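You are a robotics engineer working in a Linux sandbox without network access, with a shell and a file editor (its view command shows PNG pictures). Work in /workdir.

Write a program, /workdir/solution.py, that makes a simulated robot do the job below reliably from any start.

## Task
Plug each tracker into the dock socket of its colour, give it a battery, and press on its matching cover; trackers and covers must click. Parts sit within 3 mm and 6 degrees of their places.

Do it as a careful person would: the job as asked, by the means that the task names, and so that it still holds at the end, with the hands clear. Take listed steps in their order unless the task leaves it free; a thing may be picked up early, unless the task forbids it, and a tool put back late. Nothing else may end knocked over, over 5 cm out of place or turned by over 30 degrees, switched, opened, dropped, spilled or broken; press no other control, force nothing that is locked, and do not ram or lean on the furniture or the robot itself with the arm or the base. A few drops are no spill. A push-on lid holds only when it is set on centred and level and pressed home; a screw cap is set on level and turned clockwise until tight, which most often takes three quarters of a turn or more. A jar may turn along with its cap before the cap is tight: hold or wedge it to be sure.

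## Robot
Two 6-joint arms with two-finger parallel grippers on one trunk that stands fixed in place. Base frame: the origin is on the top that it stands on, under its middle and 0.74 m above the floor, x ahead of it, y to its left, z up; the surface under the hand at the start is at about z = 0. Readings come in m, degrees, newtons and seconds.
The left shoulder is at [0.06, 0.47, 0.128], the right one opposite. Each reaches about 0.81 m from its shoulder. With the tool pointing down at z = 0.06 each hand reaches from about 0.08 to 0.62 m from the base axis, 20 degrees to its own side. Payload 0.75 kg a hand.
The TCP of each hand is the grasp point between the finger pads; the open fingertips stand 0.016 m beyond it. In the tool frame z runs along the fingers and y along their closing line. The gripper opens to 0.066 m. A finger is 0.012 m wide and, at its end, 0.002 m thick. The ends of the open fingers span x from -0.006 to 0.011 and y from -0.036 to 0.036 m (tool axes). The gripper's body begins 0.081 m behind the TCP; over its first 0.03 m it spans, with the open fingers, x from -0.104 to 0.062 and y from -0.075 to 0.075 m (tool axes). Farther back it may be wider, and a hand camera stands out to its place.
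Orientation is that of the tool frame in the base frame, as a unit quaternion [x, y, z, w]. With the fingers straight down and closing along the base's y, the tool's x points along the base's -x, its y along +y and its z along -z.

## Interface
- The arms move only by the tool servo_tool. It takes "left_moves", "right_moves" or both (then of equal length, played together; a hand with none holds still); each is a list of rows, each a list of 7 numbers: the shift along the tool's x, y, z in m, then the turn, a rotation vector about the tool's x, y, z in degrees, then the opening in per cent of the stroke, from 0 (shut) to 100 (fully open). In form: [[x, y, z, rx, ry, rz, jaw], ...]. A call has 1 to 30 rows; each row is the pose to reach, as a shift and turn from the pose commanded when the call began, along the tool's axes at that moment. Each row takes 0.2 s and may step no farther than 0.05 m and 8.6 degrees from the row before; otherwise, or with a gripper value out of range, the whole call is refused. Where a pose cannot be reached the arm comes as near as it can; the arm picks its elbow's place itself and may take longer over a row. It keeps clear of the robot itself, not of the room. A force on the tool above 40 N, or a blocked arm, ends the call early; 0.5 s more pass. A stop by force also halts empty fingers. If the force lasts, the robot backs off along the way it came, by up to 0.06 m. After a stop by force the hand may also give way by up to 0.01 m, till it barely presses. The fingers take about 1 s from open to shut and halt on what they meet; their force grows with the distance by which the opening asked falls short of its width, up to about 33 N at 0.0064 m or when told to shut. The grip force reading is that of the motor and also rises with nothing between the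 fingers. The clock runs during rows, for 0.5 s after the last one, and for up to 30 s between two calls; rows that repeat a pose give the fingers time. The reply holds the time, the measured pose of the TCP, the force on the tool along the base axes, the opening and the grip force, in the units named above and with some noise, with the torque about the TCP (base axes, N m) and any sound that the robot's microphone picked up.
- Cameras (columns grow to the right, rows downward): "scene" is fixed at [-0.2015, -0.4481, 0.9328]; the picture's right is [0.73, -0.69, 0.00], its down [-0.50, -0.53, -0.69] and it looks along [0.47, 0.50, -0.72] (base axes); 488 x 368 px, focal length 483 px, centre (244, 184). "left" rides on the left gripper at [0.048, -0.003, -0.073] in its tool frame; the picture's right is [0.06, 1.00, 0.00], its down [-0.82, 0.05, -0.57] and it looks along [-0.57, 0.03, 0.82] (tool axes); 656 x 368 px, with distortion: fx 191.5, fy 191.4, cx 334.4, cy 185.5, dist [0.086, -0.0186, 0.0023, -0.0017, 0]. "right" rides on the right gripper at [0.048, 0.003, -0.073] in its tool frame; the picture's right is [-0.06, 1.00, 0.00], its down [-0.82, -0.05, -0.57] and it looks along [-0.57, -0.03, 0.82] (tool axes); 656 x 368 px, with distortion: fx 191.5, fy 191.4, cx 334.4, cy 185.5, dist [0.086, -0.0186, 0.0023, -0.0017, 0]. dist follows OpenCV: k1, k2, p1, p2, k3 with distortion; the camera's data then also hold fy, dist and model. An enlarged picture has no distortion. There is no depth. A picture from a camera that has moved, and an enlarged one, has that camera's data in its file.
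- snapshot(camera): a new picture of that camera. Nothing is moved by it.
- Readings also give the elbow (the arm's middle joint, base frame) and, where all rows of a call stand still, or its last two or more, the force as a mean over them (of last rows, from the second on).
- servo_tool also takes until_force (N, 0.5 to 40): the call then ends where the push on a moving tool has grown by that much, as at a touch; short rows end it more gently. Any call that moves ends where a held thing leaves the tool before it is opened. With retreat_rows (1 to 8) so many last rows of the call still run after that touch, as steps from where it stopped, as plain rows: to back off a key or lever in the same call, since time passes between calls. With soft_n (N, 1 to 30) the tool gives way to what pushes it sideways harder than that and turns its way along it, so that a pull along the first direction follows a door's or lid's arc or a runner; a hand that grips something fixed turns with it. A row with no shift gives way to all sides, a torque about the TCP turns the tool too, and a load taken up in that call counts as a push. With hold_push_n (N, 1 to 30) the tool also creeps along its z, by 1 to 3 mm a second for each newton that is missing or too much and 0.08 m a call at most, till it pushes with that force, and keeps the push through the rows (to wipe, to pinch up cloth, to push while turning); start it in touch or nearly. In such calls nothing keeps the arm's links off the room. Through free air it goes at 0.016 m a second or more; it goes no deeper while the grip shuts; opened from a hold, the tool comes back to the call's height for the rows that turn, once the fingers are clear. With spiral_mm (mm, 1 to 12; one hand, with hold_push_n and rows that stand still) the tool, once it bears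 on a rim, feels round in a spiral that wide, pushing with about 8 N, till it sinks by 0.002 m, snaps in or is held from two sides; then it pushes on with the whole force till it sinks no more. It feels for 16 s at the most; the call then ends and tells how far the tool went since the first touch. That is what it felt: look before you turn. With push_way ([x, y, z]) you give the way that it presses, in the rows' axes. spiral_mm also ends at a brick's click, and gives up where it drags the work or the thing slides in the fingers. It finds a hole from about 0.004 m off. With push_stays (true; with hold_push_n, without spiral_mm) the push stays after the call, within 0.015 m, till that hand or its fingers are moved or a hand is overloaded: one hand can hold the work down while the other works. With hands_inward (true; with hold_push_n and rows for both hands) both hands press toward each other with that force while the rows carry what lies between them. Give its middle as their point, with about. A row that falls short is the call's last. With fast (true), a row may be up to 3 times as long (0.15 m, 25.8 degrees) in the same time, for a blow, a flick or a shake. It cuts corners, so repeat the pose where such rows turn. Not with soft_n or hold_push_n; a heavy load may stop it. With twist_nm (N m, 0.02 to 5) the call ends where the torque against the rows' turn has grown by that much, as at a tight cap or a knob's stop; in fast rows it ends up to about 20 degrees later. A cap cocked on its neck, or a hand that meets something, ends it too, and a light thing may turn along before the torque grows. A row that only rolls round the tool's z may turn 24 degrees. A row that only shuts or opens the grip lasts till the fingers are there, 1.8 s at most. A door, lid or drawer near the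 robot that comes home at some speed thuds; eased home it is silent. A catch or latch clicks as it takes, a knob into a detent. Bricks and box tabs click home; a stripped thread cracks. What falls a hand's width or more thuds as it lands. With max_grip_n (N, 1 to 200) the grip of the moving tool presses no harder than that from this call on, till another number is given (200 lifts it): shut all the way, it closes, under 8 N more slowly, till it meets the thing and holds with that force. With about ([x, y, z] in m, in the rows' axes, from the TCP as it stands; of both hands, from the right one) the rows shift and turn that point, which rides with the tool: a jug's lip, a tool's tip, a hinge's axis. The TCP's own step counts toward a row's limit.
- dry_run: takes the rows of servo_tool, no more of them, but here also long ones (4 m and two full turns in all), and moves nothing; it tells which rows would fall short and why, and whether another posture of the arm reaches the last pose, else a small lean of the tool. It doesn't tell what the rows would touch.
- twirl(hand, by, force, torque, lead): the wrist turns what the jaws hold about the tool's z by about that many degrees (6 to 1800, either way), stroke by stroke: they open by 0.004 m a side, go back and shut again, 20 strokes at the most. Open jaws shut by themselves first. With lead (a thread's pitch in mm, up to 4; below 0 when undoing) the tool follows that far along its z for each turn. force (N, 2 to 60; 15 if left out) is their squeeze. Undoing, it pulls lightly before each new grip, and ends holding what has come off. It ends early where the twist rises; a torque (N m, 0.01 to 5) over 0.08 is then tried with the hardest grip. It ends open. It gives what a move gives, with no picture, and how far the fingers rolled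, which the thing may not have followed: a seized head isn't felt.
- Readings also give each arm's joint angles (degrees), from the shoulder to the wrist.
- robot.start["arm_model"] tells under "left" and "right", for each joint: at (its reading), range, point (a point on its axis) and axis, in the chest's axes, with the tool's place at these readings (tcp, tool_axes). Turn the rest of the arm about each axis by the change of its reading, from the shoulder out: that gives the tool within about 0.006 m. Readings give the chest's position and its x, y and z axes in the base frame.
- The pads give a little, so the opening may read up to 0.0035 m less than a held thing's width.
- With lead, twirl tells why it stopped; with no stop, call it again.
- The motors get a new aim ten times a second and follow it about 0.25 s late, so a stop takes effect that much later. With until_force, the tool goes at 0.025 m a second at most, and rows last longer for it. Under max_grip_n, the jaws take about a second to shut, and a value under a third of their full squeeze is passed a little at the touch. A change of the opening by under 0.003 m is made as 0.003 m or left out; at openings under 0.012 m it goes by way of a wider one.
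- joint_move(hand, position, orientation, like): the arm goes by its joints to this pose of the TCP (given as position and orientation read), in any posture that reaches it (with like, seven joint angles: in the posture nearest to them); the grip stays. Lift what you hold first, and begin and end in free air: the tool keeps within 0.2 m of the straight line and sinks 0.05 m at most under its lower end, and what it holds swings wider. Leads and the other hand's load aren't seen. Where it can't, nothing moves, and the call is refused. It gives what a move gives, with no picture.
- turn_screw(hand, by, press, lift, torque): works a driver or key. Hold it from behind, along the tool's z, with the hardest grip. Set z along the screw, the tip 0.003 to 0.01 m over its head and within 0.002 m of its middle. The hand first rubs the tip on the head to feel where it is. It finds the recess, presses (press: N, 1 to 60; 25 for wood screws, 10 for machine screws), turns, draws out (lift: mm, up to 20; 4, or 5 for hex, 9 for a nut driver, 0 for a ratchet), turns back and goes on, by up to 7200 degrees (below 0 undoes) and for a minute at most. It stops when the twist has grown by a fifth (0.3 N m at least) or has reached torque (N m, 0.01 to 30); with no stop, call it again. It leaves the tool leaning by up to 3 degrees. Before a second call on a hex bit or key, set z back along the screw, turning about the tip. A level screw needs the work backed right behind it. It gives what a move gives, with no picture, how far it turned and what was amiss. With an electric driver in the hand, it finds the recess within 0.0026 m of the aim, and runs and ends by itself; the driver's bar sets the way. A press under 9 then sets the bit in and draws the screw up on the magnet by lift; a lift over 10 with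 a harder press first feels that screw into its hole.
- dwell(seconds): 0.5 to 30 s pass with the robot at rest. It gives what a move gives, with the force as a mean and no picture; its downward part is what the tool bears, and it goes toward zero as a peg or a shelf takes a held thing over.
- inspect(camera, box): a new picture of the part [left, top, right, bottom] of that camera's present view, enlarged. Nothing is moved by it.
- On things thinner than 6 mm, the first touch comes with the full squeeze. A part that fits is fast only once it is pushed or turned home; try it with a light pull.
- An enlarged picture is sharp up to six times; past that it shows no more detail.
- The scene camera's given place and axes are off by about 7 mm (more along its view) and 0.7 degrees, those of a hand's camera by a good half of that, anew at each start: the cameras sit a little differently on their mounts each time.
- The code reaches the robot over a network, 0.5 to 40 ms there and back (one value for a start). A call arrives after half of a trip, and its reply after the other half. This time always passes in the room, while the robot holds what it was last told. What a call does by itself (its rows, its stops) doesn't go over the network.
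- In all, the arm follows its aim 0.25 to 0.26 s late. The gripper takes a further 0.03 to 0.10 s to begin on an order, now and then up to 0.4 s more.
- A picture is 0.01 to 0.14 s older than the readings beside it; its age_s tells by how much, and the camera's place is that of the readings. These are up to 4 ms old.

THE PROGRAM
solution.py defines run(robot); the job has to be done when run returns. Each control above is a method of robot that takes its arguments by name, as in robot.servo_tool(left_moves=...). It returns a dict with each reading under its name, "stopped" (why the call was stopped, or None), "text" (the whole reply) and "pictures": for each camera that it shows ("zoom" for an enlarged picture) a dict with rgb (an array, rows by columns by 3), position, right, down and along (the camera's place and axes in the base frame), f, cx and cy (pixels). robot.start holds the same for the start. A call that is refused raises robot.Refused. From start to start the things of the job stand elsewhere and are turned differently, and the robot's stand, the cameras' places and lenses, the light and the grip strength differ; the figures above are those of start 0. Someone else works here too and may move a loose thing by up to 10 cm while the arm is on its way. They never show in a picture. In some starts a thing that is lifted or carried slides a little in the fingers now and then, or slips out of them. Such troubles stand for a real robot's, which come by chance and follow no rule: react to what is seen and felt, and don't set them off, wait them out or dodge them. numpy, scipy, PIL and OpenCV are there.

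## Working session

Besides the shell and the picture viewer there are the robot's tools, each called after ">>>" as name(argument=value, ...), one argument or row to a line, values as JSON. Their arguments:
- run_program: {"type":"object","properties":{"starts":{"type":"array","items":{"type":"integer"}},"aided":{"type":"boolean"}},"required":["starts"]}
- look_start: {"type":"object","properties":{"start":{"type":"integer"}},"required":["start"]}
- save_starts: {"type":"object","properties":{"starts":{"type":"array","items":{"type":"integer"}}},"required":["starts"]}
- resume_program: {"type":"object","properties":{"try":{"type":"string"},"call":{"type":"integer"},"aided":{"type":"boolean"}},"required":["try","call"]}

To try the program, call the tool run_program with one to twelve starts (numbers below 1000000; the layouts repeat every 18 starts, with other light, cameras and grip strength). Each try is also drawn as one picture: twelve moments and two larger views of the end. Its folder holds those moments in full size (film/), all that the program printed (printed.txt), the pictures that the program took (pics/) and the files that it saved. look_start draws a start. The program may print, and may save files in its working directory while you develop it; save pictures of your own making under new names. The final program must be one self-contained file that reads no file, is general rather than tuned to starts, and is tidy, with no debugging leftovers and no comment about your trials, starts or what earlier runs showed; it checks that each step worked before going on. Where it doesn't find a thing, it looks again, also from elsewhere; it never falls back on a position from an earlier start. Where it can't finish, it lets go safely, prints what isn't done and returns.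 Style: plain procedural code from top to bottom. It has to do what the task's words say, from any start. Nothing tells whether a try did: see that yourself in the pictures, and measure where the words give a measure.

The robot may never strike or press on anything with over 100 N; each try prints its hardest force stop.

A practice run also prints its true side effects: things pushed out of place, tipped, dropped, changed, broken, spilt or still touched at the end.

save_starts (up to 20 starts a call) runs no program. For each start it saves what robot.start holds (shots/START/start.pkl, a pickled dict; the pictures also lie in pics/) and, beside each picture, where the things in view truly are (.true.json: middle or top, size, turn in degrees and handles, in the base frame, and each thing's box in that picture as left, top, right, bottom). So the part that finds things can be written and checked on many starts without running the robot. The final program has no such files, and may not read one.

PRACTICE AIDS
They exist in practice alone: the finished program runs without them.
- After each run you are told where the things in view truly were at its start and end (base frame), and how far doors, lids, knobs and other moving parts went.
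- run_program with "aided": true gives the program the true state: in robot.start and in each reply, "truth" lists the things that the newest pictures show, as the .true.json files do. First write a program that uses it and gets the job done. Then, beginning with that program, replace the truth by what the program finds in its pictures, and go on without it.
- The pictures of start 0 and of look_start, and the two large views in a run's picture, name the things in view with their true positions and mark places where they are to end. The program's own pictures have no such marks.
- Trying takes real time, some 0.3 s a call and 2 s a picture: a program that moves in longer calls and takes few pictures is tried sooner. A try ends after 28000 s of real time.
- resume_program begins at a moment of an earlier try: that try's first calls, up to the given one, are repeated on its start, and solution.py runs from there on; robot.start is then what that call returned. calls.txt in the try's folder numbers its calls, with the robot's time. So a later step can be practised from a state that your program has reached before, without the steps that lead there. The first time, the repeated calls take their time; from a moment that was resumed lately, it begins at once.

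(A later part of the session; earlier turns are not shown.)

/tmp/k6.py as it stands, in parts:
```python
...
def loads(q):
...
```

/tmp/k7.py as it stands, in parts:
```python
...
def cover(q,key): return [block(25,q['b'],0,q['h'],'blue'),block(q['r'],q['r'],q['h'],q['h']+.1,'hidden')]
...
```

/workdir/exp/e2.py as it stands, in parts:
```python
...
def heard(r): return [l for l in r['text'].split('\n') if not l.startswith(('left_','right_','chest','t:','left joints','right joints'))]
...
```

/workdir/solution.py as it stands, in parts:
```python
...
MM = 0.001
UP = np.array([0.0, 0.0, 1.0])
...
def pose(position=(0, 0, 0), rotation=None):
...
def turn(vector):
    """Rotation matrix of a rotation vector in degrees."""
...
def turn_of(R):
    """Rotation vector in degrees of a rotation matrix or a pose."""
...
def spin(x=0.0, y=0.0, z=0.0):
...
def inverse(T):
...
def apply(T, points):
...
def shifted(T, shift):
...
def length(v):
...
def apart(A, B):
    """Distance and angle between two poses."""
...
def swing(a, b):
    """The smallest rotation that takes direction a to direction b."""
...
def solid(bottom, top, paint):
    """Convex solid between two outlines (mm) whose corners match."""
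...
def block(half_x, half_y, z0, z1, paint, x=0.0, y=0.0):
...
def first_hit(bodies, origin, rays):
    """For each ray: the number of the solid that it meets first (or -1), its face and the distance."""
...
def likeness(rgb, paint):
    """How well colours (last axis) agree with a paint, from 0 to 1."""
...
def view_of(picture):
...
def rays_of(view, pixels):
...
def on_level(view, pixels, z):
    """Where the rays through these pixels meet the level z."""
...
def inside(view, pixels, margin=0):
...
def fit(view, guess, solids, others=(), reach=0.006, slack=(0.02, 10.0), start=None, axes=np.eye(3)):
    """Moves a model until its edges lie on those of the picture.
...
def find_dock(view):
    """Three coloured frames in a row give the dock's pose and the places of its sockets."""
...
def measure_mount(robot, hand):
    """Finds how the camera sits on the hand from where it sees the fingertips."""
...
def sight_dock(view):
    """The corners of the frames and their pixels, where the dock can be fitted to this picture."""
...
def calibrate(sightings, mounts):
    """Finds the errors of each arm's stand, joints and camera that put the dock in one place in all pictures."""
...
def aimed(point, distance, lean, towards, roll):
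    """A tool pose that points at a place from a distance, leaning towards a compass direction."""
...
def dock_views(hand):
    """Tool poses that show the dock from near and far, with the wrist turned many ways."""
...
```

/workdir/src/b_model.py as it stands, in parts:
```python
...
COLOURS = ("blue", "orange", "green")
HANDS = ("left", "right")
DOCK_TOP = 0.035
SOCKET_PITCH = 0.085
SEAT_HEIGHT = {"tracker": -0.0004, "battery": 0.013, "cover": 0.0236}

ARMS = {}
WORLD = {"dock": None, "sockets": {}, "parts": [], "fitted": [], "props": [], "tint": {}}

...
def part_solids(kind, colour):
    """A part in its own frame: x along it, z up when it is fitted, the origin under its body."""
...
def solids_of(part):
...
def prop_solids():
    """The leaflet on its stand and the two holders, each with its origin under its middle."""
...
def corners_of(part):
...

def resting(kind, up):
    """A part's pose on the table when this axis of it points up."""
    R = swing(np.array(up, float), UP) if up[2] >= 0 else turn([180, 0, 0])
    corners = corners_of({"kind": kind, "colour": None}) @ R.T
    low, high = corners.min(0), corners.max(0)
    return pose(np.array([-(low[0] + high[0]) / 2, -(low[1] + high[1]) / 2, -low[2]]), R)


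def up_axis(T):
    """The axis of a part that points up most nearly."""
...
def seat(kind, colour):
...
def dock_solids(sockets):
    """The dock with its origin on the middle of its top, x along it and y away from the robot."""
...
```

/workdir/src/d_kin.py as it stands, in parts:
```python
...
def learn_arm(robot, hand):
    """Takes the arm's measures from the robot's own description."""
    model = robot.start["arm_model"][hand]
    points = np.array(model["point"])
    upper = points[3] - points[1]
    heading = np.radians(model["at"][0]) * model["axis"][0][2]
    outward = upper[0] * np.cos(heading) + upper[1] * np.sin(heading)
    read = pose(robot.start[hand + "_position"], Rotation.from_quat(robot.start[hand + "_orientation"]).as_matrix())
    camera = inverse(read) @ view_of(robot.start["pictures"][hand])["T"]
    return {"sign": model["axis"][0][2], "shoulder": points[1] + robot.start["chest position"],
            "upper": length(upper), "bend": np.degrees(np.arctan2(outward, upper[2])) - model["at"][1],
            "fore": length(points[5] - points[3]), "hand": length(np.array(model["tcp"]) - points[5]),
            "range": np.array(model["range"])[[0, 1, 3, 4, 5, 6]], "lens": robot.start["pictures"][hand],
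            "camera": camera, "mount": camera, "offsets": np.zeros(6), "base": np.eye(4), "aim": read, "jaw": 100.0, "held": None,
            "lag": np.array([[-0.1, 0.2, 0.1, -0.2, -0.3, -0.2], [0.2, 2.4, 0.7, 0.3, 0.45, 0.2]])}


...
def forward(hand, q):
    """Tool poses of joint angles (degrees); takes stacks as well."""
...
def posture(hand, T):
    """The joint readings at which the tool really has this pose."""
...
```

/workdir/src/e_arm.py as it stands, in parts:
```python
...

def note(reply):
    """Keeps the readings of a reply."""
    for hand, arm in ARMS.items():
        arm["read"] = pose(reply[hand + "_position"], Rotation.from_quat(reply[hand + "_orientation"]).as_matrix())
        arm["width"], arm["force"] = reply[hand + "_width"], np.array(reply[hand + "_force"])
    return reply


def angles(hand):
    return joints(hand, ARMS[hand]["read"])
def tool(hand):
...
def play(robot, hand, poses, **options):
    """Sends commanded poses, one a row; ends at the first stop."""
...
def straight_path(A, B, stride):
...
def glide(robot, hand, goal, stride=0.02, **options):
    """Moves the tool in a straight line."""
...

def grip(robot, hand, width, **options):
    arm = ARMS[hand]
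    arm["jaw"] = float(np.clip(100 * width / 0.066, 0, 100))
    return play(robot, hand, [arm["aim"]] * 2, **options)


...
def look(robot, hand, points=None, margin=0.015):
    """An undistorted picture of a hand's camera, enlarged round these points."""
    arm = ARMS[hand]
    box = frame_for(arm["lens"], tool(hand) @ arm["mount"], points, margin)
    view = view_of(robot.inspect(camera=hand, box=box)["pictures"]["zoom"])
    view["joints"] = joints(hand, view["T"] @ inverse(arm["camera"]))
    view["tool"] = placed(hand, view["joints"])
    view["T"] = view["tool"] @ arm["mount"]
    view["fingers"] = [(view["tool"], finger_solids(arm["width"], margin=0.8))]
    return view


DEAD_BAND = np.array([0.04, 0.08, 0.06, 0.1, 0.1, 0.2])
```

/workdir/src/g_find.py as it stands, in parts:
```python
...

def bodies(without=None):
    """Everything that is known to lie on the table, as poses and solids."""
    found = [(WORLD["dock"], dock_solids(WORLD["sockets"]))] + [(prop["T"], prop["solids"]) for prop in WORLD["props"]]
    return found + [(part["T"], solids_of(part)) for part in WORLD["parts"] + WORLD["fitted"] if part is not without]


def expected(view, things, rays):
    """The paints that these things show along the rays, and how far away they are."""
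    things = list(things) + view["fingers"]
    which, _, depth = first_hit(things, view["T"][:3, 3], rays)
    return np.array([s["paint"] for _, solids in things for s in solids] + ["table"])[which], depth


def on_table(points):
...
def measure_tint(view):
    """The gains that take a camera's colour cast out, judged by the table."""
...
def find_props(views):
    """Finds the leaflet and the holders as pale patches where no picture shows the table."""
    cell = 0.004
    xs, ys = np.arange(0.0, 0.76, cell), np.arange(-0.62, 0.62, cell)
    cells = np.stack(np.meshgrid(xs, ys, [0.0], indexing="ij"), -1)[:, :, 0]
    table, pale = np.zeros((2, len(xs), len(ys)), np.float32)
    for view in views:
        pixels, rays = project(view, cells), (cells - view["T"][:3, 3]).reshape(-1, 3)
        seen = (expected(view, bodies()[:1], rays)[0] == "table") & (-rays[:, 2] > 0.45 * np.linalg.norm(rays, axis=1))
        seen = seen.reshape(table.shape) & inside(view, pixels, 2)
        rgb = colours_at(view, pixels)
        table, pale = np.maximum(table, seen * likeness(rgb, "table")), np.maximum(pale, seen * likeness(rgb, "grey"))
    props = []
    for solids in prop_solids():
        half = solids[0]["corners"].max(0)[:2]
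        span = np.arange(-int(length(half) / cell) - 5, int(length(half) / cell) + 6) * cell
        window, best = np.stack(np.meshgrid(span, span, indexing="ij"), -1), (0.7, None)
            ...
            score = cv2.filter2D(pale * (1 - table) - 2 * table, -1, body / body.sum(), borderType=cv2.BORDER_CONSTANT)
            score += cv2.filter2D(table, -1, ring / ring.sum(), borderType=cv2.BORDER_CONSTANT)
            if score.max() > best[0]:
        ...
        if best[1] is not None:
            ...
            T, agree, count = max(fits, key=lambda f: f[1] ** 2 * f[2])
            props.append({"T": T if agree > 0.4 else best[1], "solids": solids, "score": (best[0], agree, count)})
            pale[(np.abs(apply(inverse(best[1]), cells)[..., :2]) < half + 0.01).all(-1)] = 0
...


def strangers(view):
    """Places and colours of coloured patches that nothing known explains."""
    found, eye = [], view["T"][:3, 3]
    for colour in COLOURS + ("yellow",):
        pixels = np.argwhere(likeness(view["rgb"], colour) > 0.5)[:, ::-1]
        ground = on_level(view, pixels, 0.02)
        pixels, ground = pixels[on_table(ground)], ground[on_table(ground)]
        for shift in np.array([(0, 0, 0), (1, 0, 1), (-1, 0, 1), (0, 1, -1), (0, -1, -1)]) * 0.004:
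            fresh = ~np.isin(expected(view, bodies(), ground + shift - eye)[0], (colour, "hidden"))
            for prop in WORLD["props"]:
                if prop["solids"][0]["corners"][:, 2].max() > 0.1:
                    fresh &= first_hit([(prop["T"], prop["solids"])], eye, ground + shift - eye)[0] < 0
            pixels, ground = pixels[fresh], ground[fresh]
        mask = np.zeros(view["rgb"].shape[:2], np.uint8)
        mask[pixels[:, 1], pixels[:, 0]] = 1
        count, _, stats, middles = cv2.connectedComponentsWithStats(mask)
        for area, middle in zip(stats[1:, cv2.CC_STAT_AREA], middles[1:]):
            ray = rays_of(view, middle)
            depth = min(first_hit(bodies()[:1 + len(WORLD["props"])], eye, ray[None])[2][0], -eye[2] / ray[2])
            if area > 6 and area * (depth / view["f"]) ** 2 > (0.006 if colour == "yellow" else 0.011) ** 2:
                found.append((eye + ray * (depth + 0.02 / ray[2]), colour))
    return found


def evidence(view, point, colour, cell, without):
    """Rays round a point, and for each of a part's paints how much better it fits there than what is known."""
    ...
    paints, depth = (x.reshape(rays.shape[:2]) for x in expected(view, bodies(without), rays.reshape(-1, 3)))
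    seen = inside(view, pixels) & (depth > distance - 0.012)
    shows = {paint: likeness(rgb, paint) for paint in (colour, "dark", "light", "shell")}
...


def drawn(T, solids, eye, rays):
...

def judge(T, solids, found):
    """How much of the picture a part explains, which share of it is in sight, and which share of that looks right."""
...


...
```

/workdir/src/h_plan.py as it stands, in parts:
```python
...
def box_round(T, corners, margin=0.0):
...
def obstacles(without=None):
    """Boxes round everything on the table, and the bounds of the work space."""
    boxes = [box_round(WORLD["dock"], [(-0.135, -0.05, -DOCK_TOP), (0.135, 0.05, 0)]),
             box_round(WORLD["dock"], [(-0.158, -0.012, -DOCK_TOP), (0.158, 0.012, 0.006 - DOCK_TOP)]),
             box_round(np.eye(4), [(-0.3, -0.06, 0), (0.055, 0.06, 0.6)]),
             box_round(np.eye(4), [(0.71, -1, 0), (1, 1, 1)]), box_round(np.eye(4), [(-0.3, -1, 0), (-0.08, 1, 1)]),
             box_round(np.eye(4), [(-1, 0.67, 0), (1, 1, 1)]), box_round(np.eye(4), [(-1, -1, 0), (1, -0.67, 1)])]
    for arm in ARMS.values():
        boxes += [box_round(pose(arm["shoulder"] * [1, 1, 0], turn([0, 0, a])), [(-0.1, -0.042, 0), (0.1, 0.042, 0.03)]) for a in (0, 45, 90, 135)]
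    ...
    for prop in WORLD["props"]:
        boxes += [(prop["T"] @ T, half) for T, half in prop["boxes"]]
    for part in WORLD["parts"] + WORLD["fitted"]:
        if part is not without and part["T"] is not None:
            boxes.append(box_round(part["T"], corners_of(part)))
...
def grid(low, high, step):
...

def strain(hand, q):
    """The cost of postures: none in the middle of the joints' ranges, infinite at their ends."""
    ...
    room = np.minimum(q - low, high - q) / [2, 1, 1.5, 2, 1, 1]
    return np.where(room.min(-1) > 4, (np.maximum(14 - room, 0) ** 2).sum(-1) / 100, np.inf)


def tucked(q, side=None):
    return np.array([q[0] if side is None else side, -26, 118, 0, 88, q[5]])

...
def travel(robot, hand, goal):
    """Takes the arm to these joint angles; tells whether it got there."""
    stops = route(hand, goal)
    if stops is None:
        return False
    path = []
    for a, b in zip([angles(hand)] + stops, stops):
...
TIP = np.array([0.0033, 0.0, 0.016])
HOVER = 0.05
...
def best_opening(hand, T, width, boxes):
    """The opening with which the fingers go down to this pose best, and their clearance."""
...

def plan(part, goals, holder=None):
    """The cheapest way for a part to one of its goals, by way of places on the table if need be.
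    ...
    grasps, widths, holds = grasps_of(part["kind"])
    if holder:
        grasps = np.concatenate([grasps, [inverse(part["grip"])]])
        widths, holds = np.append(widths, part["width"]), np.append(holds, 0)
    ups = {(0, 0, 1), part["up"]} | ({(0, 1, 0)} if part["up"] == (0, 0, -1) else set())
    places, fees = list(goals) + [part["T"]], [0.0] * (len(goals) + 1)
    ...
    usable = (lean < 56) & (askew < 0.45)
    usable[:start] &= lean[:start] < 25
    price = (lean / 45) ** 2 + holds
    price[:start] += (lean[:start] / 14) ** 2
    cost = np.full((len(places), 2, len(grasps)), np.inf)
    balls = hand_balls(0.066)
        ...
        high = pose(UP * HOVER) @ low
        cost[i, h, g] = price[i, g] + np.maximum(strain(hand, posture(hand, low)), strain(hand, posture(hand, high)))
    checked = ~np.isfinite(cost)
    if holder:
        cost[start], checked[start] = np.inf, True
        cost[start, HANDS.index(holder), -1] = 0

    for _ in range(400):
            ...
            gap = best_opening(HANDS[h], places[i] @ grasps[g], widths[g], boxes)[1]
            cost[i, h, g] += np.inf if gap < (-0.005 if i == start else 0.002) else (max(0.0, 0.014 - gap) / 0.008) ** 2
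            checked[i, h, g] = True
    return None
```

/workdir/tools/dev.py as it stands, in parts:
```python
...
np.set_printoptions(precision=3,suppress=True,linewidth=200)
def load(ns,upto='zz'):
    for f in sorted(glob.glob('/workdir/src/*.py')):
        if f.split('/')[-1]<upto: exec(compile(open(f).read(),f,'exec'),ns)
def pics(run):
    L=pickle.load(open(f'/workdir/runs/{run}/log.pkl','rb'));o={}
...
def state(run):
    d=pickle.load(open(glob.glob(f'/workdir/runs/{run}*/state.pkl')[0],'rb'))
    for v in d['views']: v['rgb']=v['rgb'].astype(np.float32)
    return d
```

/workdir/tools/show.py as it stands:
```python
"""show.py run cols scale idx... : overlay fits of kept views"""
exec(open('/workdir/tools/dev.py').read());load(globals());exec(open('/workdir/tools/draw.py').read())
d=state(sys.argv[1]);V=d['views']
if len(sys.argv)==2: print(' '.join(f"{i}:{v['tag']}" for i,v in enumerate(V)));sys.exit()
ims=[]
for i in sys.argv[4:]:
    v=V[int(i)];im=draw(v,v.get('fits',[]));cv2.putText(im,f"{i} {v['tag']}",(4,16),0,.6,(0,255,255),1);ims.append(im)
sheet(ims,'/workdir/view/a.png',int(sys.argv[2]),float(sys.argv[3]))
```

```bash
cd /workdir && python3 - <<'E'
p='src/b_model.py';s=open(p).read()
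s=s.replace('"props": [], "tint": {}}','"props": [], "clicks": 0}')
s=s.replace('''SEAT_HEIGHT = {''','''ENTRY = {"tracker": 0.0124, "battery": 0.017, "cover": 0.0064}
SEAT_HEIGHT = {''')
s=s.replace('''def resting(kind, up):''','''def middle_of(part):
    corners = corners_of(part)
    return apply(part["T"], (corners.min(0) + corners.max(0)) / 2)


def resting(kind, up):''')
open(p,'w').write(s)

p='src/d_kin.py';s=open(p).read()
s=s.replace('''"base": np.eye(4), "aim": read, "jaw": 100.0, "held": None,
''','''"base": np.eye(4),
            "tint": np.ones(3), "aim": read, "jaw": 100.0, "held": None,
''')
open(p,'w').write(s)

p='src/e_arm.py';s=open(p).read()
s=s.replace('''def note(reply):
    """Keeps the readings of a reply."""''','''DEAD_BAND = np.array([0.06, 0.2, 0.25, 0.2, 0.25, 0.25])


def note(reply):
    """Keeps the readings of a reply and counts the clicks heard."""''')
s=s.replace('''np.array(reply[hand + "_force"])
''','''np.array(reply[hand + "_force"])
        if arm["held"]:
            arm["held"]["T"] = tool(hand) @ arm["held"]["grip"]
    WORLD["clicks"] += sum("snap" in line or "click" in line for line in reply["text"].splitlines() if line.startswith("heard"))
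''')
s=s[:s.index('\n\nDEAD_BAND = np.array([0.04')]
s=s.replace('''def grip(robot''','''def nudge(robot, hand, shift, twist=(0, 0, 0), bob=0.0, stride=0.004):
    """Adds a small move to the command; with a bob the tool arrives from above, so that friction acts as it did before."""
    arm, here = ARMS[hand], tool(hand)
    ends = forward(hand, posture(hand, np.array([here, shifted(here, shift)])))[:, :3, 3]
    goal = pose(arm["aim"][:3, 3] + ends[1] - ends[0], turn(twist) @ arm["aim"][:3, :3])
    top = shifted(goal, UP * bob)
    poses = straight_path(arm["aim"], top, 0.02) + straight_path(top, goal, 0.006) if bob else straight_path(arm["aim"], goal, stride)
    return play(robot, hand, poses + [goal])


def settle(robot, hand, goal, spot, within):
    """Corrects the command until this point of the tool frame is where the goal has it."""
    for _ in range(7):
        here = tool(hand)
        twist = turn_of(goal[:3, :3] @ here[:3, :3].T)
        twist *= length(twist) > 0.8
        miss = apply(goal, spot) - apply(pose(here[:3, 3], turn(twist) @ here[:3, :3]), spot)
        log("    settle", (miss * 1000).round(1), twist.round(1))  #D
        if length(miss[:2]) < within and abs(miss[2]) < 0.0016 and length(twist) < 1.3:
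            return True
        miss[2] = max(miss[2], 0.8 * miss[2] - 0.0006)
        if nudge(robot, hand, miss, twist, bob=0.016)["stopped"]:
            break
    return False


def lower(robot, hand, depth):
    """Lowers the tool in small steps until it rests on something or has gone this deep."""
    floor = tool(hand)[2, 3] - depth
    for _ in range(30):
        before = tool(hand)[2, 3]
        stopped = nudge(robot, hand, -UP * 0.003)["stopped"]
        log("    lower", round((before - tool(hand)[2, 3]) * 1000, 1), round((tool(hand)[2, 3] - floor) * 1000, 1), ARMS[hand]["force"], WORLD["clicks"])  #D
        if stopped or before - tool(hand)[2, 3] < 0.0007 or tool(hand)[2, 3] < floor:
            break


def press(robot, hand, give, limit, step=0.004):
    """Pushes down ever harder until something clicks, gives way too far or the force is at its limit, then eases off."""
    arm = ARMS[hand]
    aim, read, clicks = arm["aim"], arm["read"], WORLD["clicks"]
    for _ in range(int(0.07 / step)):
        stopped = nudge(robot, hand, -UP * step, stride=step / 2)["stopped"]
        log("    press", err(arm["read"], read).round(1), arm["force"], WORLD["clicks"], stopped)  #D
        if stopped:
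            return
        if WORLD["clicks"] > clicks or read[2, 3] - arm["read"][2, 3] > give or length(arm["force"]) > limit:
            break
    eased = shifted(aim, arm["read"][:3, 3] - read[:3, 3] + UP * 0.005)
    play(robot, hand, straight_path(arm["aim"], eased, 0.01) + [eased])


def grip(robot''')
s=s.replace('''    view = view_of(robot.inspect(camera=hand, box=box)["pictures"]["zoom"])''','''    view = view_of(robot.inspect(camera=hand, box=box)["pictures"]["zoom"], arm["tint"])''')
s=s.replace('''margin=0.8))]
''','''margin=0.8))]
    keep(view, hand)  #D
''')
open(p,'w').write(s)

p='src/g_find.py';s=open(p).read()
s=s.replace(', "score": (best[0], agree, count)})','})\n            log("prop", T[:2, 3].round(3), turn_of(T)[2].round(), round(best[0], 2), round(agree, 2), count)  #D')
a=s.index('def strangers');b=s.index('def evidence')
s=s[:a]+'''def strangers(view):
    """Places and colours of coloured patches that nothing known explains."""
    found, eye = [], view["T"][:3, 3]
    screens = [(prop["T"], prop["solids"]) for prop in WORLD["props"] if prop["solids"][0]["corners"][:, 2].max() > 0.1]
    screens += [(arm["held"]["T"], [block(32, 21, -18, 38, "hidden")]) for arm in ARMS.values() if arm["held"]]
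    for colour in COLOURS + ("yellow",):
        pixels = np.argwhere(likeness(view["rgb"], colour) > 0.5)[:, ::-1]
        ground = on_level(view, pixels, 0.02)
        pixels, ground = pixels[on_table(ground)], ground[on_table(ground)]
        for shift in np.array([(0, 0, 0), (1, 0, 1), (-1, 0, 1), (0, 1, -1), (0, -1, -1)]) * 0.004:
            fresh = ~np.isin(expected(view, bodies(), ground + shift - eye)[0], (colour, "hidden", "slot"))
            fresh &= first_hit(screens, eye, ground + shift - eye)[0] < 0
            pixels, ground = pixels[fresh], ground[fresh]
        mask = np.zeros(view["rgb"].shape[:2], np.uint8)
        mask[pixels[:, 1], pixels[:, 0]] = 1
        _, _, stats, middles = cv2.connectedComponentsWithStats(mask)
        for area, middle in zip(stats[1:, cv2.CC_STAT_AREA], middles[1:]):
            ray = rays_of(view, middle)
            depth = min(first_hit(fixtures(), eye, ray[None])[2][0], -eye[2] / ray[2])
            if area > 6 and area * (depth / view["f"]) ** 2 > (0.006 if colour == "yellow" else 0.011) ** 2:
                found.append((eye + ray * (depth + 0.02 / ray[2]), colour))
    return found


'''+s[b:]
a=s.index('def bodies');b=s.index('def expected')
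s=s[:a]+'''def fixtures():
    return [(WORLD["dock"], dock_solids(WORLD["sockets"]))] + [(prop["T"], prop["solids"]) for prop in WORLD["props"]]


def bodies(without=None):
    """Everything that is known to be there, as poses and solids."""
    return fixtures() + [(part["T"], solids_of(part)) for part in WORLD["parts"] + WORLD["fitted"] if part is not without]


'''+s[b:]
s=s.replace('bodies()[:1]','fixtures()[:1]')
s=s.replace('seen = inside(view, pixels) & (depth > distance - 0.012)','seen = inside(view, pixels) & (depth > distance - 0.012) & (paints != "hidden")')
s=s[:s.index('def judge')]+'''def weigh(view, part, guess, found, others, **options):
    """Fits a part to a picture; tells how much it explains there and whether that can be trusted."""
    solids = solids_of(part)
    T, agree, _ = fit(view, guess, solids, others, **options)
    paints = drawn(T, solids, found["eye"], found["rays"])
    masks = {paint: (paints == paint) & found["seen"] for paint in found["gains"]}
    area = max(sum(mask.sum() for mask in masks.values()), 1)
    gain = sum(found["gains"][paint][mask].sum() for paint, mask in masks.items())
    right = sum(found["shows"][paint][mask].sum() for paint, mask in masks.items()) / area
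    return {"kind": part["kind"], "colour": part["colour"], "T": T, "merit": gain * (1 + 0.2 * agree), "agree": agree,
            "right": right, "visible": area / max((paints != "").sum(), 1), "sound": gain > 0.1 * area and right > 0.75 and agree > 0.4}


def rest_poses(coarse, point, colour):
    """The best matches among all the ways in which a part of this colour can rest near a point."""
    rays, eye, matches = coarse["rays"][12:-12, 12:-12], coarse["eye"], []
    level = max(point[2] + 0.1 - first_hit(fixtures(), point + UP * 0.1, -UP[None])[2][0], 0.0)
    for kind in ("battery",) if colour == "yellow" else ("tracker", "cover"):
        for up in [(0, 0, 1), (0, 0, -1), (0, 1, 0), (1, 0, 0)] + [(0, -1, 0), (-1, 0, 0)] * (kind == "tracker"):
            lying, turns = resting(kind, up), []
            height = level + middle_of({"kind": kind, "colour": colour, "T": lying})[2] - eye[2]
            place = (point - eye) * height / (point - eye)[2]
            for yaw in range(0, 180 if kind != "tracker" and up[2] else 360, 15):
                T = pose([*(eye + place)[:2], level], turn([0, 0, yaw])) @ lying
                paints = drawn(T, part_solids(kind, colour), eye, rays)
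                score = sum(cv2.matchTemplate(gain, (paints == paint).astype(np.float32), cv2.TM_CCORR)
                            for paint, gain in coarse["gains"].items() if (paints == paint).any())
                ray = coarse["rays"][tuple(np.add(np.unravel_index(score.argmax(), score.shape), len(rays) // 2))]
                turns.append((score.max(), {"kind": kind, "colour": colour, "T": shifted(T, ray * height / ray[2] - place)}))
            matches += sorted(turns, key=lambda match: -match[0])[:2]
    return [part for _, part in sorted(matches, key=lambda match: -match[0])[:7]]


def recognise(view, point, colour, known=None):
    """The part that best explains the picture round a point, or None; a known part there is kept in case of doubt."""
    coarse, fine = (evidence(view, point, colour, cell, known) for cell in (0.002, 0.001))
    others, guesses = bodies(known), rest_poses(coarse, point, colour) + ([known] if known else [])
    found = [weigh(view, guess, guess["T"], fine, others, reach=0.005, slack=((0.02, 0.02, 0.002), (0.5, 0.5, 15.0))) for guess in guesses]
    for part in found:
        if known and part["kind"] == known["kind"]:
            if part["kind"] != "tracker" and apart(part["T"] @ spin(z=180), known["T"])[1] < 90:
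                part["T"] = part["T"] @ spin(z=180)
            part["merit"] *= 1.06 if apart(part["T"], known["T"])[1] < 30 else 1.0
    best = max(found, key=lambda part: part["merit"])
    log("  recognise", brief(best), [round(p["merit"]) for p in found], err(best["T"], known["T"]).round(1) if known else "")  #D
    mark(view, best, others)  #D
    return best if best["sound"] and best["visible"] > 0.6 else None
'''
open(p,'w').write(s)

p='src/h_plan.py';s=open(p).read()
s=s.replace('''        boxes += [(prop["T"] @ T, half) for T, half in prop["boxes"]]
''','''        corners = prop["solids"][0]["corners"]
        low, top = corners[corners[:, 1].argmin()], corners[corners[:, 2].argmax()]
        if top[2] < 0.1:
            boxes.append(box_round(prop["T"], corners))
        else:
            face = prop["T"] @ pose(low * [0, 1, 0], swing(UP, (top - low) * [0, 1, 1]))
            boxes.append(box_round(face, [(low[0], 0, 0), (-low[0], 0.05, length((top - low)[1:]))], 0.004))
            boxes.append(box_round(prop["T"], corners * [1, 1, 0] + UP * 0.003))
''')
s=s.replace('if part is not without and part["T"] is not None:','if part is not without:')
s=s.replace('''    ups = {(0, 0, 1), part["up"]} | ({(0, 1, 0)} if part["up"] == (0, 0, -1) else set())''','''    ups = {(0, 0, 1), up_axis(part["T"])} | ({(0, 1, 0)} if up_axis(part["T"]) == (0, 0, -1) else set())''')
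s=s.replace('''    usable[:start] &= lean[:start] < 25
    price = (lean / 45) ** 2 + holds
    price[:start] += (lean[:start] / 14) ** 2
''','''    usable[:start] &= lean[:start] < np.where(np.arange(len(grasps)) == in_hand, 33, 25)
    price = (lean / 45) ** 2 + holds
    price[:start] += (lean[:start] / 14) ** 2 + (2.0 if part["kind"] == "battery" else 0.3) * np.abs(grasps[:, 1, 1])
''')
s=s.replace('''    if holder:
        grasps = np.concatenate''','''    in_hand = len(grasps)
    if holder:
        grasps = np.concatenate''')
s=s.replace('''        cost[i, h, g] = price[i, g] + np.maximum(strain(hand, posture(hand, low)), strain(hand, posture(hand, high)))
    checked = ~np.isfinite(cost)
    if holder:
        cost[start], checked[start] = np.inf, True
        cost[start, HANDS.index(holder), -1] = 0
''','''        margin = np.where(g == in_hand, 0.5, 4.0)
        cost[i, h, g] = price[i, g] + np.maximum(*(strain(hand, posture(hand, T), margin) for T in (low, high)))
    for hand, grasp in part.get("failed", []):
        cost[start, HANDS.index(hand)] += 3.0 * (np.abs(grasps - grasp).max((1, 2)) < 0.4)
    if holder:
        cost[start], cost[:, 1 - HANDS.index(holder), in_hand] = np.inf, np.inf
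        cost[start, HANDS.index(holder), in_hand] = 0
        cost[:start, :, in_hand] *= 0.4
    checked = ~np.isfinite(cost) | (cost == 0)
''')
s=s.replace('''def strain(hand, q):''','''def strain(hand, q, margin=4.0):''').replace('room.min(-1) > 4,','room.min(-1) > margin,')
s=s.replace('''            cost[i, h, g] += np.inf if gap < (-0.005 if i == start else 0.002) else (max(0.0, 0.014 - gap) / 0.008) ** 2
''','''            gap += 0.007 if g == in_hand and i < start else 0.0
            cost[i, h, g] += np.inf if gap < (-0.005 if i == start else 0.002) else (max(0.0, 0.014 - gap) / 0.008) ** 2
''')
s=s.replace('''    if stops is None:
        return False''','''    if stops is None:
        log("  NO ROUTE", hand, angles(hand).round(), goal.round())  #D
        return False''')
s=s.replace('''def tucked(q, side=None):
    return np.array([q[0] if side is None else side, -26, 118, 0, 88, q[5]])''','''def tucked(q):
    return np.array([q[0], -26, 118, 0, 88, q[5]])''')
s=s.replace('''    boxes = [box_round(WORLD["dock"], [(-0.135, -0.05, -DOCK_TOP), (0.135, 0.05, 0)]),
             box_round(WORLD["dock"], [(-0.158, -0.012, -DOCK_TOP), (0.158, 0.012, 0.006 - DOCK_TOP)]),
             box_round(np.eye(4), [(-0.3, -0.06, 0), (0.055, 0.06, 0.6)]),
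             box_round(np.eye(4), [(0.71, -1, 0), (1, 1, 1)]), box_round(np.eye(4), [(-0.3, -1, 0), (-0.08, 1, 1)]),
             box_round(np.eye(4), [(-1, 0.67, 0), (1, 1, 1)]), box_round(np.eye(4), [(-1, -1, 0), (1, -0.67, 1)])]
''','''    boxes = [box_round(np.eye(4), [(-0.3, -0.06, 0), (0.055, 0.06, 0.6)]),
             box_round(np.eye(4), [(0.71, -1, 0), (1, 1, 1)]), box_round(np.eye(4), [(-0.4, -1, 0), (-0.16, 1, 1)]),
             box_round(np.eye(4), [(-1, 0.67, 0), (1, 1, 1)]), box_round(np.eye(4), [(-1, -1, 0), (1, -0.67, 1)])]
    if WORLD["dock"] is not None:
        boxes += [box_round(WORLD["dock"], [(-0.135, -0.05, -DOCK_TOP), (0.135, 0.05, 0)]),
                  box_round(WORLD["dock"], [(-0.158, -0.012, -DOCK_TOP), (0.158, 0.012, 0.006 - DOCK_TOP)])]
''')
open(p,'w').write(s)
E
cat > src/i_survey.py <<'E'


# ---------------------------------------------------------------- getting to know the table

def stow(robot, hand):
    """Folds an arm away over its own side of the table."""
    goal = tucked(np.zeros(6))
    return np.abs(angles(hand) - goal).max() < 8 or travel(robot, hand, goal)


def visit(robot, hand, T):
    """Takes one hand to a pose while the other keeps out of the way."""
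    goal = posture(hand, T)
    stow(robot, HANDS[hand == "left"])
    return np.isfinite(strain(hand, goal, 0.0)) and travel(robot, hand, goal)


def lookouts(hand):
    """Tool poses high over the hand's half of the table; the first three show all of it."""
    side = np.sign(ARMS[hand]["shoulder"][1])
    places = ((0.29, 0.12, -90), (0.30, 0.30, -90), (0.31, 0.48, -90), (0.15, 0.2, 0), (0.38, 0.2, -180), (0.38, 0.36, 0), (0.27, 0.3, 90))
    return [aimed([x, y * side, 0.27], 0, 0, 0, roll * side) for x, y, roll in places]


def set_up(robot):
    """Measures the cameras' colours and mounts, finds the dock and calibrates both arms on it."""
    mounts, sightings = {}, []
    for hand in HANDS:
        best = (ARMS[hand]["mount"], 0.0)
        for number, T in enumerate(lookouts(hand)):
            if visit(robot, hand, T):
                view = look(robot, hand)
                ARMS[hand]["tint"] = ARMS[hand]["tint"] * measure_tint(view)
                if WORLD["dock"] is None:
                    WORLD["dock"], WORLD["sockets"] = find_dock(view) or (None, {})
                best = max(best, measure_mount(robot, hand), key=lambda found: found[1])
                log("mount", hand, err(best[0], ARMS[hand]["camera"]).round(1), round(best[1], 2), ARMS[hand]["tint"], WORLD["dock"] is not None)  #D
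                if best[1] > 0.93 - 0.08 * number and WORLD["dock"] is not None:
                    break
        mounts[hand] = ARMS[hand]["mount"] = best[0]
    if WORLD["dock"] is None:
        return False
    for hand in HANDS:
        for T in dock_views(hand):
            if visit(robot, hand, T):
                view = look(robot, hand, apply(WORLD["dock"], grid((-0.12, -0.03, 0), (0.12, 0.03, 0), 1)), 0.03)
                seen = sight_dock(view)
                if seen is not None:
                    sightings.append((hand, view, *seen))
                    calibrate(sightings, mounts)
                log("dock view", hand, seen is not None and round(calibrate(sightings, mounts), 2))  #D
    return all(sum(sighting[0] == hand for sighting in sightings) >= 2 for hand in HANDS)


def forget(part):
    WORLD["parts"] = [other for other in WORLD["parts"] if other is not part]


def notice(robot, hand, near=None):
    """Looks round from where the hand is and takes in the parts that are new there; tells whether there were any."""
    view = look(robot, hand) if near is None else look(robot, hand, near[None], 0.11)
    eye, news = view["T"][:3, 3], []
    for point, colour in strangers(view):
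        steep = (eye - point)[2] > 0.5 * length(eye - point)
        if steep and not any(part["colour"] == colour and length(middle_of(part) - point) < 0.03 for part in news):
            loose = [part for part in WORLD["parts"] if part["colour"] == colour and part is not ARMS[hand]["held"]]
            known = next((part for part in loose if length(middle_of(part) - point) < 0.035), None)
            found = recognise(look(robot, hand, point[None], 0.06), point, colour, known)
            if found:
                forget(known)
                WORLD["parts"].append(found)
                news.append(found)
    return bool(news)


def loose_parts(kind, colour=None):
    return [part for part in WORLD["parts"] if part["kind"] == kind and (kind == "battery" or part["colour"] == colour)]


def search(robot, enough):
    """Goes from lookout to lookout until enough has been found."""
    for numbers, hand in itertools.product((range(3), range(3, 7)), HANDS):
        for number in numbers:
            if enough():
                return True
            if visit(robot, hand, lookouts(hand)[number]):
                notice(robot, hand)
    return enough()


def survey(robot):
    """Finds the leaflet, the holders and the parts."""
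    views = []
    for numbers in (range(3), range(3, 7)):
        if len(WORLD["props"]) < len(prop_solids()):
            for hand, number in itertools.product(HANDS, numbers):
                if visit(robot, hand, lookouts(hand)[number]):
                    views.append(look(robot, hand))
            WORLD["props"] = find_props(views)
    search(robot, lambda: len(loose_parts("battery")) >= 3
           and all(loose_parts(kind, colour) for kind in ("tracker", "cover") for colour in COLOURS))
E
cat > src/j_handle.py <<'E'


# ---------------------------------------------------------------- taking and setting down

def rise(robot, hand, height=HOVER):
    return glide(robot, hand, shifted(tool(hand), UP * height), 0.012)


def let_go(robot, hand):
    """Opens the fingers no wider than there is room for, and lifts them clear."""
    arm = ARMS[hand]
    part, arm["held"] = arm["held"], None
    grip(robot, hand, best_opening(hand, tool(hand), part["width"], obstacles(part))[0])
    rise(robot, hand)


def still_held(robot, hand):
    """Tells whether the part is still between the fingers; if not, looks where it has fallen."""
    arm = ARMS[hand]
    if arm["held"] and arm["width"] < arm["held"]["width"] - 0.006:
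        log("  LOST", arm["width"], tool(hand)[:3, 3])  #D
        forget(arm["held"])
        arm["held"] = None
        rise(robot, hand, max(0.2 - tool(hand)[2, 3], 0.02))
        grip(robot, hand, 0.066)
        notice(robot, hand)
    return arm["held"] is not None


def measure_grip(robot, hand, also=()):
    """Finds how the part sits in the fingers, where it may have slid or swung; gives the picture."""
    part = ARMS[hand]["held"]
    view = look(robot, hand, np.vstack([apply(part["T"], corners_of(part)), *also]), 0.014)
    hand_pose, others = view["tool"], bodies(part)
    guess = hand_pose @ part["grip"]
    found = evidence(view, middle_of(part), part["colour"], 0.001, part)
    options = {"reach": 0.004, "slack": ((0.01, 0.002, 0.01), (2.0, 20.0, 2.0)), "axes": hand_pose[:3, :3]}
    best = weigh(view, part, guess, found, others, **options)
    if best["agree"] < 0.75 or best["right"] < 0.9 or apart(best["T"], guess)[0] > 0.002:
        best["merit"] *= 1.04
        for angle, sag in itertools.product((0, -15, 15, -32, 32), (0.0, 0.005, 0.01)):
            swung = hand_pose @ pose(TIP) @ spin(y=angle) @ pose(-TIP) @ part["grip"]
            other = weigh(view, part, shifted(swung, -UP * sag), found, others, **options)
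            best = max(best, other, key=lambda trial: trial["merit"] * (1 + 0.5 * trial["agree"]))
    log("  grip", brief(best), err(inverse(hand_pose) @ best["T"], part["grip"]).round(1), ARMS[hand]["width"])  #D
    mark(view, best, others)  #D
    part["grip"], part["T"] = inverse(hand_pose) @ best["T"], best["T"]
    return view


def confirm(robot, hand, part):
    """Looks whether a part lies as it was thought to, with nothing new beside it, and takes its exact pose."""
    point = middle_of(part)
    found = recognise(look(robot, hand, point[None], 0.05), point, part["colour"], part)
    if not found:
        forget(part)
        rise(robot, hand, 0.08)
        notice(robot, hand)
        return False
    way, angle = apart(found["T"], part["T"])
    same = found["kind"] == part["kind"] and way < 0.012 and angle < 10
    part["kind"], part["T"] = found["kind"], found["T"]
    return not notice(robot, hand, point) and same


def pick(robot, part, move):
    """Takes a part as planned; tells whether the hand has it."""
    hand, grasp = move["hand"], move["grasp"]
    arm = ARMS[hand]
    arm["jaw"] = best_opening(hand, part["T"] @ grasp, move["width"], obstacles(part))[0] / 0.00066
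    if not visit(robot, hand, shifted(part["T"] @ grasp, UP * HOVER)):
        part.setdefault("failed", []).append((hand, grasp))
        return False
    if not confirm(robot, hand, part):
        return False
    glide(robot, hand, shifted(part["T"] @ grasp, UP * 0.028), 0.01)
    settle(robot, hand, shifted(part["T"] @ grasp, UP * 0.022), TIP, 0.001)
    view = look(robot, hand, apply(part["T"], corners_of(part)), 0.02)
    seen = weigh(view, part, part["T"], evidence(view, middle_of(part), part["colour"], 0.001, part), bodies(part),
                 reach=0.003, slack=((0.01, 0.01, 0.004), (0.7, 0.7, 5.0)))
    log("  close", brief(seen), err(seen["T"], part["T"]).round(1))  #D
    mark(view, seen, bodies(part))  #D
    if seen["right"] < 0.6:
        rise(robot, hand, 0.03)
        return False
    part["T"] = seen["T"]
    for height in (0.012, 0.004, 0.0, 0.0, 0.0):
        miss = apply(part["T"] @ grasp, TIP) + UP * height - apply(tool(hand), TIP)
        log("    down", (miss * 1000).round(1), arm["force"])  #D
        if height == 0 and miss[2] > -0.0012 or nudge(robot, hand, miss)["stopped"]:
            break
    if apply(tool(hand), TIP)[2] < apply(part["T"] @ grasp, TIP)[2] + 0.004:
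        grip(robot, hand, 0)
    if not -0.004 < arm["width"] - move["width"] < 0.003 or arm["jaw"] > 0:
        log("  BAD GRASP", arm["width"], move["width"])  #D
        part.setdefault("failed", []).append((hand, grasp))
        grip(robot, hand, max(arm["width"], move["width"]) + 0.008)
        rise(robot, hand)
        return False
    part["grip"], part["width"], part["failed"], arm["held"] = inverse(tool(hand)) @ part["T"], move["width"], [], part
    part["grip"][1, 3] = inverse(grasp)[1, 3]
    rise(robot, hand)
    return still_held(robot, hand)


def set_down(robot, hand, target):
    """Stands the held part on the table right under it."""
    part = ARMS[hand]["held"]
    glide(robot, hand, shifted(target, UP * 0.016) @ inverse(part["grip"]), 0.01)
    if still_held(robot, hand):
        measure_grip(robot, hand)
        settle(robot, hand, shifted(target, UP * 0.007) @ inverse(part["grip"]), part["grip"][:3, 3], 0.003)
        lower(robot, hand, 0.016)
    if still_held(robot, hand):
        part["T"] = pose([*part["T"][:2, 3], target[2, 3]], target[:3, :3])
        lying = part["T"]
        let_go(robot, hand)
        part["T"] = lying


# ---------------------------------------------------------------- fitting

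def seen_seat(view, target, part):
    """The seat as this picture has it, from the edges of the dock and of what is fitted in it."""
    solids = dock_solids(WORLD["sockets"])
    for other in WORLD["fitted"]:
        solids += [solid(*np.split(apply(inverse(WORLD["dock"]) @ other["T"], s["corners"]) / MM, 2), s["paint"]) for s in solids_of(other)]
    held = [(part["T"], solids_of(part))]
    dock, agree, count = fit(view, WORLD["dock"], solids, held, reach=0.003, slack=((0.003, 0.003, 0.0015), 0.3))
    log("  seat", err(dock @ inverse(WORLD["dock"]) @ target, target).round(1), round(agree, 2), count)  #D
    VIEWS[-1]["fits"].append((dock, solids, held))  #D
    return dock @ inverse(WORLD["dock"]) @ target if agree > 0.5 and count > 40 else target


def line_up(robot, hand, target, aside):
    """Brings the held part just over the mouth of its seat; gives the seat as seen from there, or None."""
    part = ARMS[hand]["held"]
    over = UP * (ENTRY[part["kind"]] + 0.003) + aside
    mouth = np.array([0, 0, corners_of(part)[:, 2].min()])
    glide(robot, hand, shifted(target, over + UP * 0.01) @ inverse(part["grip"]), 0.01)
    for _ in range(4):
        if not still_held(robot, hand):
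            return None
        view = measure_grip(robot, hand, [apply(target, grid((-0.035, -0.03, 0), (0.035, 0.03, 0), 1))])
        seen = seen_seat(view, target, part)
        goal = shifted(seen, over)
        miss, angle = apply(goal, mouth) - apply(part["T"], mouth), apart(goal, part["T"])[1]
        log("  miss", (miss * 1000).round(1), round(angle, 1))  #D
        if length(miss[:2]) < 0.0006 and abs(miss[2]) < 0.0025 and angle < 1.6:
            break
        if angle > 8:
            rise(robot, hand, 0.03)
            return None
        settle(robot, hand, goal @ inverse(part["grip"]), apply(part["grip"], mouth), 0.0004)
    return seen


def push_with_tips(robot, hand, part, target, limit, step):
    """Presses on the top of a part that stands in its seat, with the fingertips."""
    top = apply(target, [0, 0, corners_of(part)[:, 2].max()])
    grip(robot, hand, max(part["width"] - 0.012, 0))
    goal = shifted(tool(hand), top + UP * 0.011 - apply(tool(hand), TIP))
    glide(robot, hand, shifted(goal, UP * 0.008), 0.01)
    settle(robot, hand, goal, TIP, 0.0007)
    lower(robot, hand, 0.014)
    press(robot, hand, 0.012, limit, step)
    rise(robot, hand, 0.035)


def seated(robot, hand, part, target):
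    """Looks whether a part that was let go sits on its seat; takes the pose that it has."""
    view = look(robot, hand, apply(target, corners_of(part)), 0.03)
    part["T"] = target
    found = evidence(view, middle_of(part), part["colour"], 0.001, part)
    tries = [weigh(view, part, shifted(target, UP * height), found, bodies(part), reach=0.003, slack=((0.002, 0.002, 0.006), 2.0))
             for height in (0.0, 0.005, 0.01)]
    best = max(tries, key=lambda trial: trial["merit"] * (1 + 0.5 * trial["agree"]))
    part["T"] = best["T"]
    log("  seated", brief(best), err(best["T"], target).round(1))  #D
    mark(view, best, bodies(part))  #D
    way, angle = apart(best["T"], target)
    return best["right"] > 0.7 and best["agree"] > 0.3 and way < 0.003 and angle < 6


def insert(robot, hand, target):
    """Sets the held part into its seat and presses it home; tells whether it is fitted."""
    part = ARMS[hand]["held"]
    kind, clicks = part["kind"], WORLD["clicks"]
    for aside in ((0, 0), (0, 0), (0.0008, 0), (-0.0008, 0), (0, 0.0008), (0, -0.0008)):
        seen = line_up(robot, hand, target, np.array([*aside, 0]))
        if seen is None:
            return False
        lower(robot, hand, ENTRY[kind] + 0.006)
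        height = part["T"][2, 3] - seen[2, 3]
        log("  stands at", err(part["T"], seen).round(1))  #D
        if height < ENTRY[kind] - 0.004 or kind == "cover" or WORLD["clicks"] > clicks:
            break
        rise(robot, hand, 0.012)
    else:
        rise(robot, hand, 0.03)
        return False
    if kind != "battery" and WORLD["clicks"] == clicks:
        press(robot, hand, height + 0.004, 33)
    else:
        nudge(robot, hand, UP * 0.004)
    let_go(robot, hand)
    for step in (0.004, 0.01, 0.02):
        home = seated(robot, hand, part, target)
        if WORLD["clicks"] > clicks or home and kind == "battery":
            return True
        if length((part["T"] - target)[:2, 3]) > 0.003 or apart(part["T"], target)[1] > 8:
            return False
        push_with_tips(robot, hand, part, target, 12 if kind == "battery" else 60, step)
    return WORLD["clicks"] > clicks


def deliver(robot, hand, goals):
    """Carries the held part to a seat, or else to a place on its way there; gives the seat's number if it was fitted."""
    part = ARMS[hand]["held"]
    for attempt in range(6):
        if not still_held(robot, hand):
            return None
        measure_grip(robot, hand)
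        move = plan(part, goals if attempt < 3 else [], hand, goals)
        if move is None:
            break
        log(" deliver", move["goal"], move["target"][:3, 3].round(3), round(move["cost"], 1))  #D
        hold = part["grip"]
        if not visit(robot, hand, shifted(move["target"], UP * HOVER) @ inverse(hold)) or not still_held(robot, hand):
            continue
        measure_grip(robot, hand)
        if apart(hold, part["grip"])[1] > 6:
            continue
        if move["goal"] is not None:
            checkpoint(robot, "insert", hand=hand, target=move["target"])  #D
            if insert(robot, hand, move["target"]):
                part["T"] = move["target"]
                return move["goal"]
        elif not notice(robot, hand, move["target"][:3, 3]):
            set_down(robot, hand, move["target"])
    if still_held(robot, hand):
        lower(robot, hand, 0.12)
        let_go(robot, hand)
    return None
E
cat > src/k_main.py <<'E'


# ---------------------------------------------------------------- the job

def install(robot, kind, colours):
    """Fits one part of this kind at one of these sockets; gives that socket's colour, or None."""
    sockets = [(colour, turned) for colour in colours for turned in ((0,) if kind == "tracker" else (0, 180))]
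    goals = [seat(kind, colour) @ spin(z=turned) for colour, turned in sockets]
    for _ in range(16):
        checkpoint(robot, kind)  #D
        if not search(robot, lambda: bool(loose_parts(kind, colours[0]))):
            return None
        moves = [(plan(part, goals), part) for part in loose_parts(kind, colours[0])]
        move, part = min(moves, key=lambda pair: pair[0]["cost"] if pair[0] else np.inf)
        if move is None:
            log("NO PLAN", kind, colours)  #D
            return None
        log("PICK", kind, part["colour"], move["hand"], part["T"][:2, 3].round(3), up_axis(part["T"]), "w", move["width"], "lean", np.degrees(np.arccos(-(part["T"] @ move["grasp"])[2, 2])).round(), "cost", round(move["cost"], 1), len(move["steps"]) // 2)  #D
        if pick(robot, part, move):
            number = deliver(robot, move["hand"], goals)
            if number is not None:
                forget(part)
                WORLD["fitted"].append(part)
                return sockets[number][0]
    return None


def run(robot):
    for hand in HANDS:
        ARMS[hand] = learn_arm(robot, hand)
    note(robot.start)
    done = {"tracker": [], "battery": [], "cover": []}
    WORLD["done"] = done  #D
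    if set_up(robot):
        survey(robot)
        work(robot, done)
    for hand in HANDS:
        stow(robot, hand)
    missing = [f"{colour} {kind}" for kind in done for colour in COLOURS if colour not in done[kind]]
    print("Not done: " + ", ".join(missing) if missing else "All three trackers are plugged in, with battery and cover.")


def work(robot, done):
    for colour in COLOURS:
        if colour not in done["tracker"] and install(robot, "tracker", [colour]):
            done["tracker"].append(colour)
    for _ in COLOURS:
        empty = [colour for colour in done["tracker"] if colour not in done["battery"]]
        colour = install(robot, "battery", empty) if empty else None
        if colour:
            done["battery"].append(colour)
    for colour in done["battery"]:
        if colour not in done["cover"] and install(robot, "cover", [colour]):
            done["cover"].append(colour)
E
python3 - <<'E'
p='/workdir/src/h_plan.py';s=open(p).read()
s=s.replace('def plan(part, goals, holder=None):','def plan(part, goals, holder=None, direct=True):')
s=s.replace("        cost[:start, :, in_hand] *= 0.4\n","        cost[:start, :, in_hand] *= 0.4 if direct else np.inf\n")
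open(p,'w').write(s)
p='/workdir/src/j_handle.py';s=open(p).read()
s=s.replace('plan(part, goals if attempt < 3 else [], hand, goals)','plan(part, goals, hand, direct=attempt < 3)')
open(p,'w').write(s)
E
cat > exp/dbg.py <<'E'
import pickle,time,sys,traceback
np.set_printoptions(precision=2,suppress=True,linewidth=250)
VIEWS=[];LOG=open('log.txt','w');DEV={}
def log(*a):
    r=DEV.get('robot');print(f"[{r.n}/{len(VIEWS)-1}]",*a,file=LOG,flush=True)
def brief(p): return f"{p['kind'][:3]} {p['colour'][:2]} {(p['T'][:3,3]*1000).round()} up{up_axis(p['T'])} a{p['agree']:.2f} r{p['right']:.2f} v{p['visible']:.2f} m{p['merit']:.0f} {'ok' if p['sound'] else 'POOR'}"
def keep(view,hand):
    v=dict(view);v['rgb']=cv2.imencode('.jpg',np.clip(view['rgb']+0.5,0,255).astype(np.uint8),[1,97,cv2.IMWRITE_JPEG_SAMPLING_FACTOR,cv2.IMWRITE_JPEG_SAMPLING_FACTOR_444])[1];v['tag']=sys._getframe(2).f_code.co_name;v['hand']=hand;v['fits']=[]
    v['parts']=[dict(p) for p in WORLD['parts']];v['fitted']=[dict(p) for p in WORLD['fitted']];VIEWS.append(v)
def mark(view,p,others): VIEWS[-1]['fits'].append((p['T'],solids_of(p),others))
def dump(): pickle.dump({'views':VIEWS,'ARMS':ARMS,'WORLD':WORLD},open('state.pkl','wb'))
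def err(A,B): return np.concatenate([(A[:3,3]-B[:3,3])*1000,turn_of(A[:3,:3]@B[:3,:3].T)])
class Rec:
    def __init__(s,robot,n=0): s.r=robot;s.n=n;s.start=robot.start;s.Refused=robot.Refused;DEV['robot']=s
    def __getattr__(s,k):
        f=getattr(s.r,k)
        def g(**a):
            s.n+=1;r=f(**a);s.last=r
            x=[l for l in r['text'].split('\n') if l.startswith(('heard','stopped'))]
            if x: log('!!',*x)
            return r
        return g
def checkpoint(robot,name,**more):
    A={h:{**a,'lens':{**a['lens'],'rgb':np.zeros(a['lens']['rgb'].shape[:2]+(0,),np.uint8)}} for h,a in ARMS.items()}
    pickle.dump({'n':robot.n,'ARMS':A,'WORLD':WORLD,'name':name,**more},open(f'ck_{robot.n}.pkl','wb'))
def restore(robot):
    import base64,zlib
    d=pickle.loads(zlib.decompress(base64.b64decode(STATE)));ARMS.update(d['ARMS']);WORLD.update(d['WORLD']);robot.n=d['n'];return d
main=run
def resumed(robot):
    d=restore(robot);work(robot,WORLD['done'])
    for h in HANDS: stow(robot,h)
def run(robot):
    robot=Rec(robot);t=time.time()
    try: (resumed if 'STATE' in globals() else main)(robot)
    finally: log('real',round(time.time()-t),'cpu',round(time.process_time()));dump()
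E
cat > tools/build.py <<'E'
"""build.py [exp files or ck_*.pkl ...] : concatenates src (+ exp) to solution.py; with no arguments the final file (no #D lines)"""
import glob,sys,base64,zlib,pickle
s=''.join(open(f).read() for f in sorted(glob.glob('/workdir/src/*.py')))
if len(sys.argv)==1: s=''.join(l for l in s.splitlines(True) if not l.rstrip().endswith('#D'))
for f in sys.argv[1:]:
    if f.endswith('.pkl'):
        d=pickle.load(open(glob.glob(f)[0],'rb'));print('call',d['n'],d['name'])
        s+='\n\nSTATE=%r\n'%base64.b64encode(zlib.compress(pickle.dumps(d)))
    else: s+='\n\n'+open(f).read()
open('/workdir/solution.py','w').write(s)
compile(s,'solution.py','exec');print(len(s.splitlines()),'lines')
E
python3 - <<'E'
p='/workdir/tools/dev.py';s=open(p).read()
s=s.replace("    for v in d['views']: v['rgb']=v['rgb'].astype(np.float32)","    for v in d['views']: v['rgb']=(v['rgb'] if v['rgb'].ndim==3 else cv2.imdecode(v['rgb'],1))\n    if len(d['views'])<120:\n        for v in d['views']: v['rgb']=v['rgb'].astype(np.float32)")
s=s.replace("def load(ns,upto='zz'):\n","def load(ns,upto='zz'):\n    ns.update(log=lambda *a:None,mark=lambda *a:None,keep=lambda *a:None,checkpoint=lambda *a,**k:None,VIEWS=[{'fits':[]}])\n    exec([l for l in open('/workdir/exp/dbg.py') if l.startswith('def err')][0],ns);exec([l for l in open('/workdir/exp/dbg.py') if l.startswith('def brief')][0],ns)\n")
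open(p,'w').write(s)
p='/workdir/tools/show.py';s=open(p).read()
s=s.replace("v=V[int(i)];","v=V[int(i)];v['rgb']=v['rgb'].astype(np.float32);")
open(p,'w').write(s)
E
python3 tools/build.py exp/dbg.py; python3 -m pyflakes solution.py 2>&1 | head
```

```text
1571 lines
python3.13: No module named pyflakes
```

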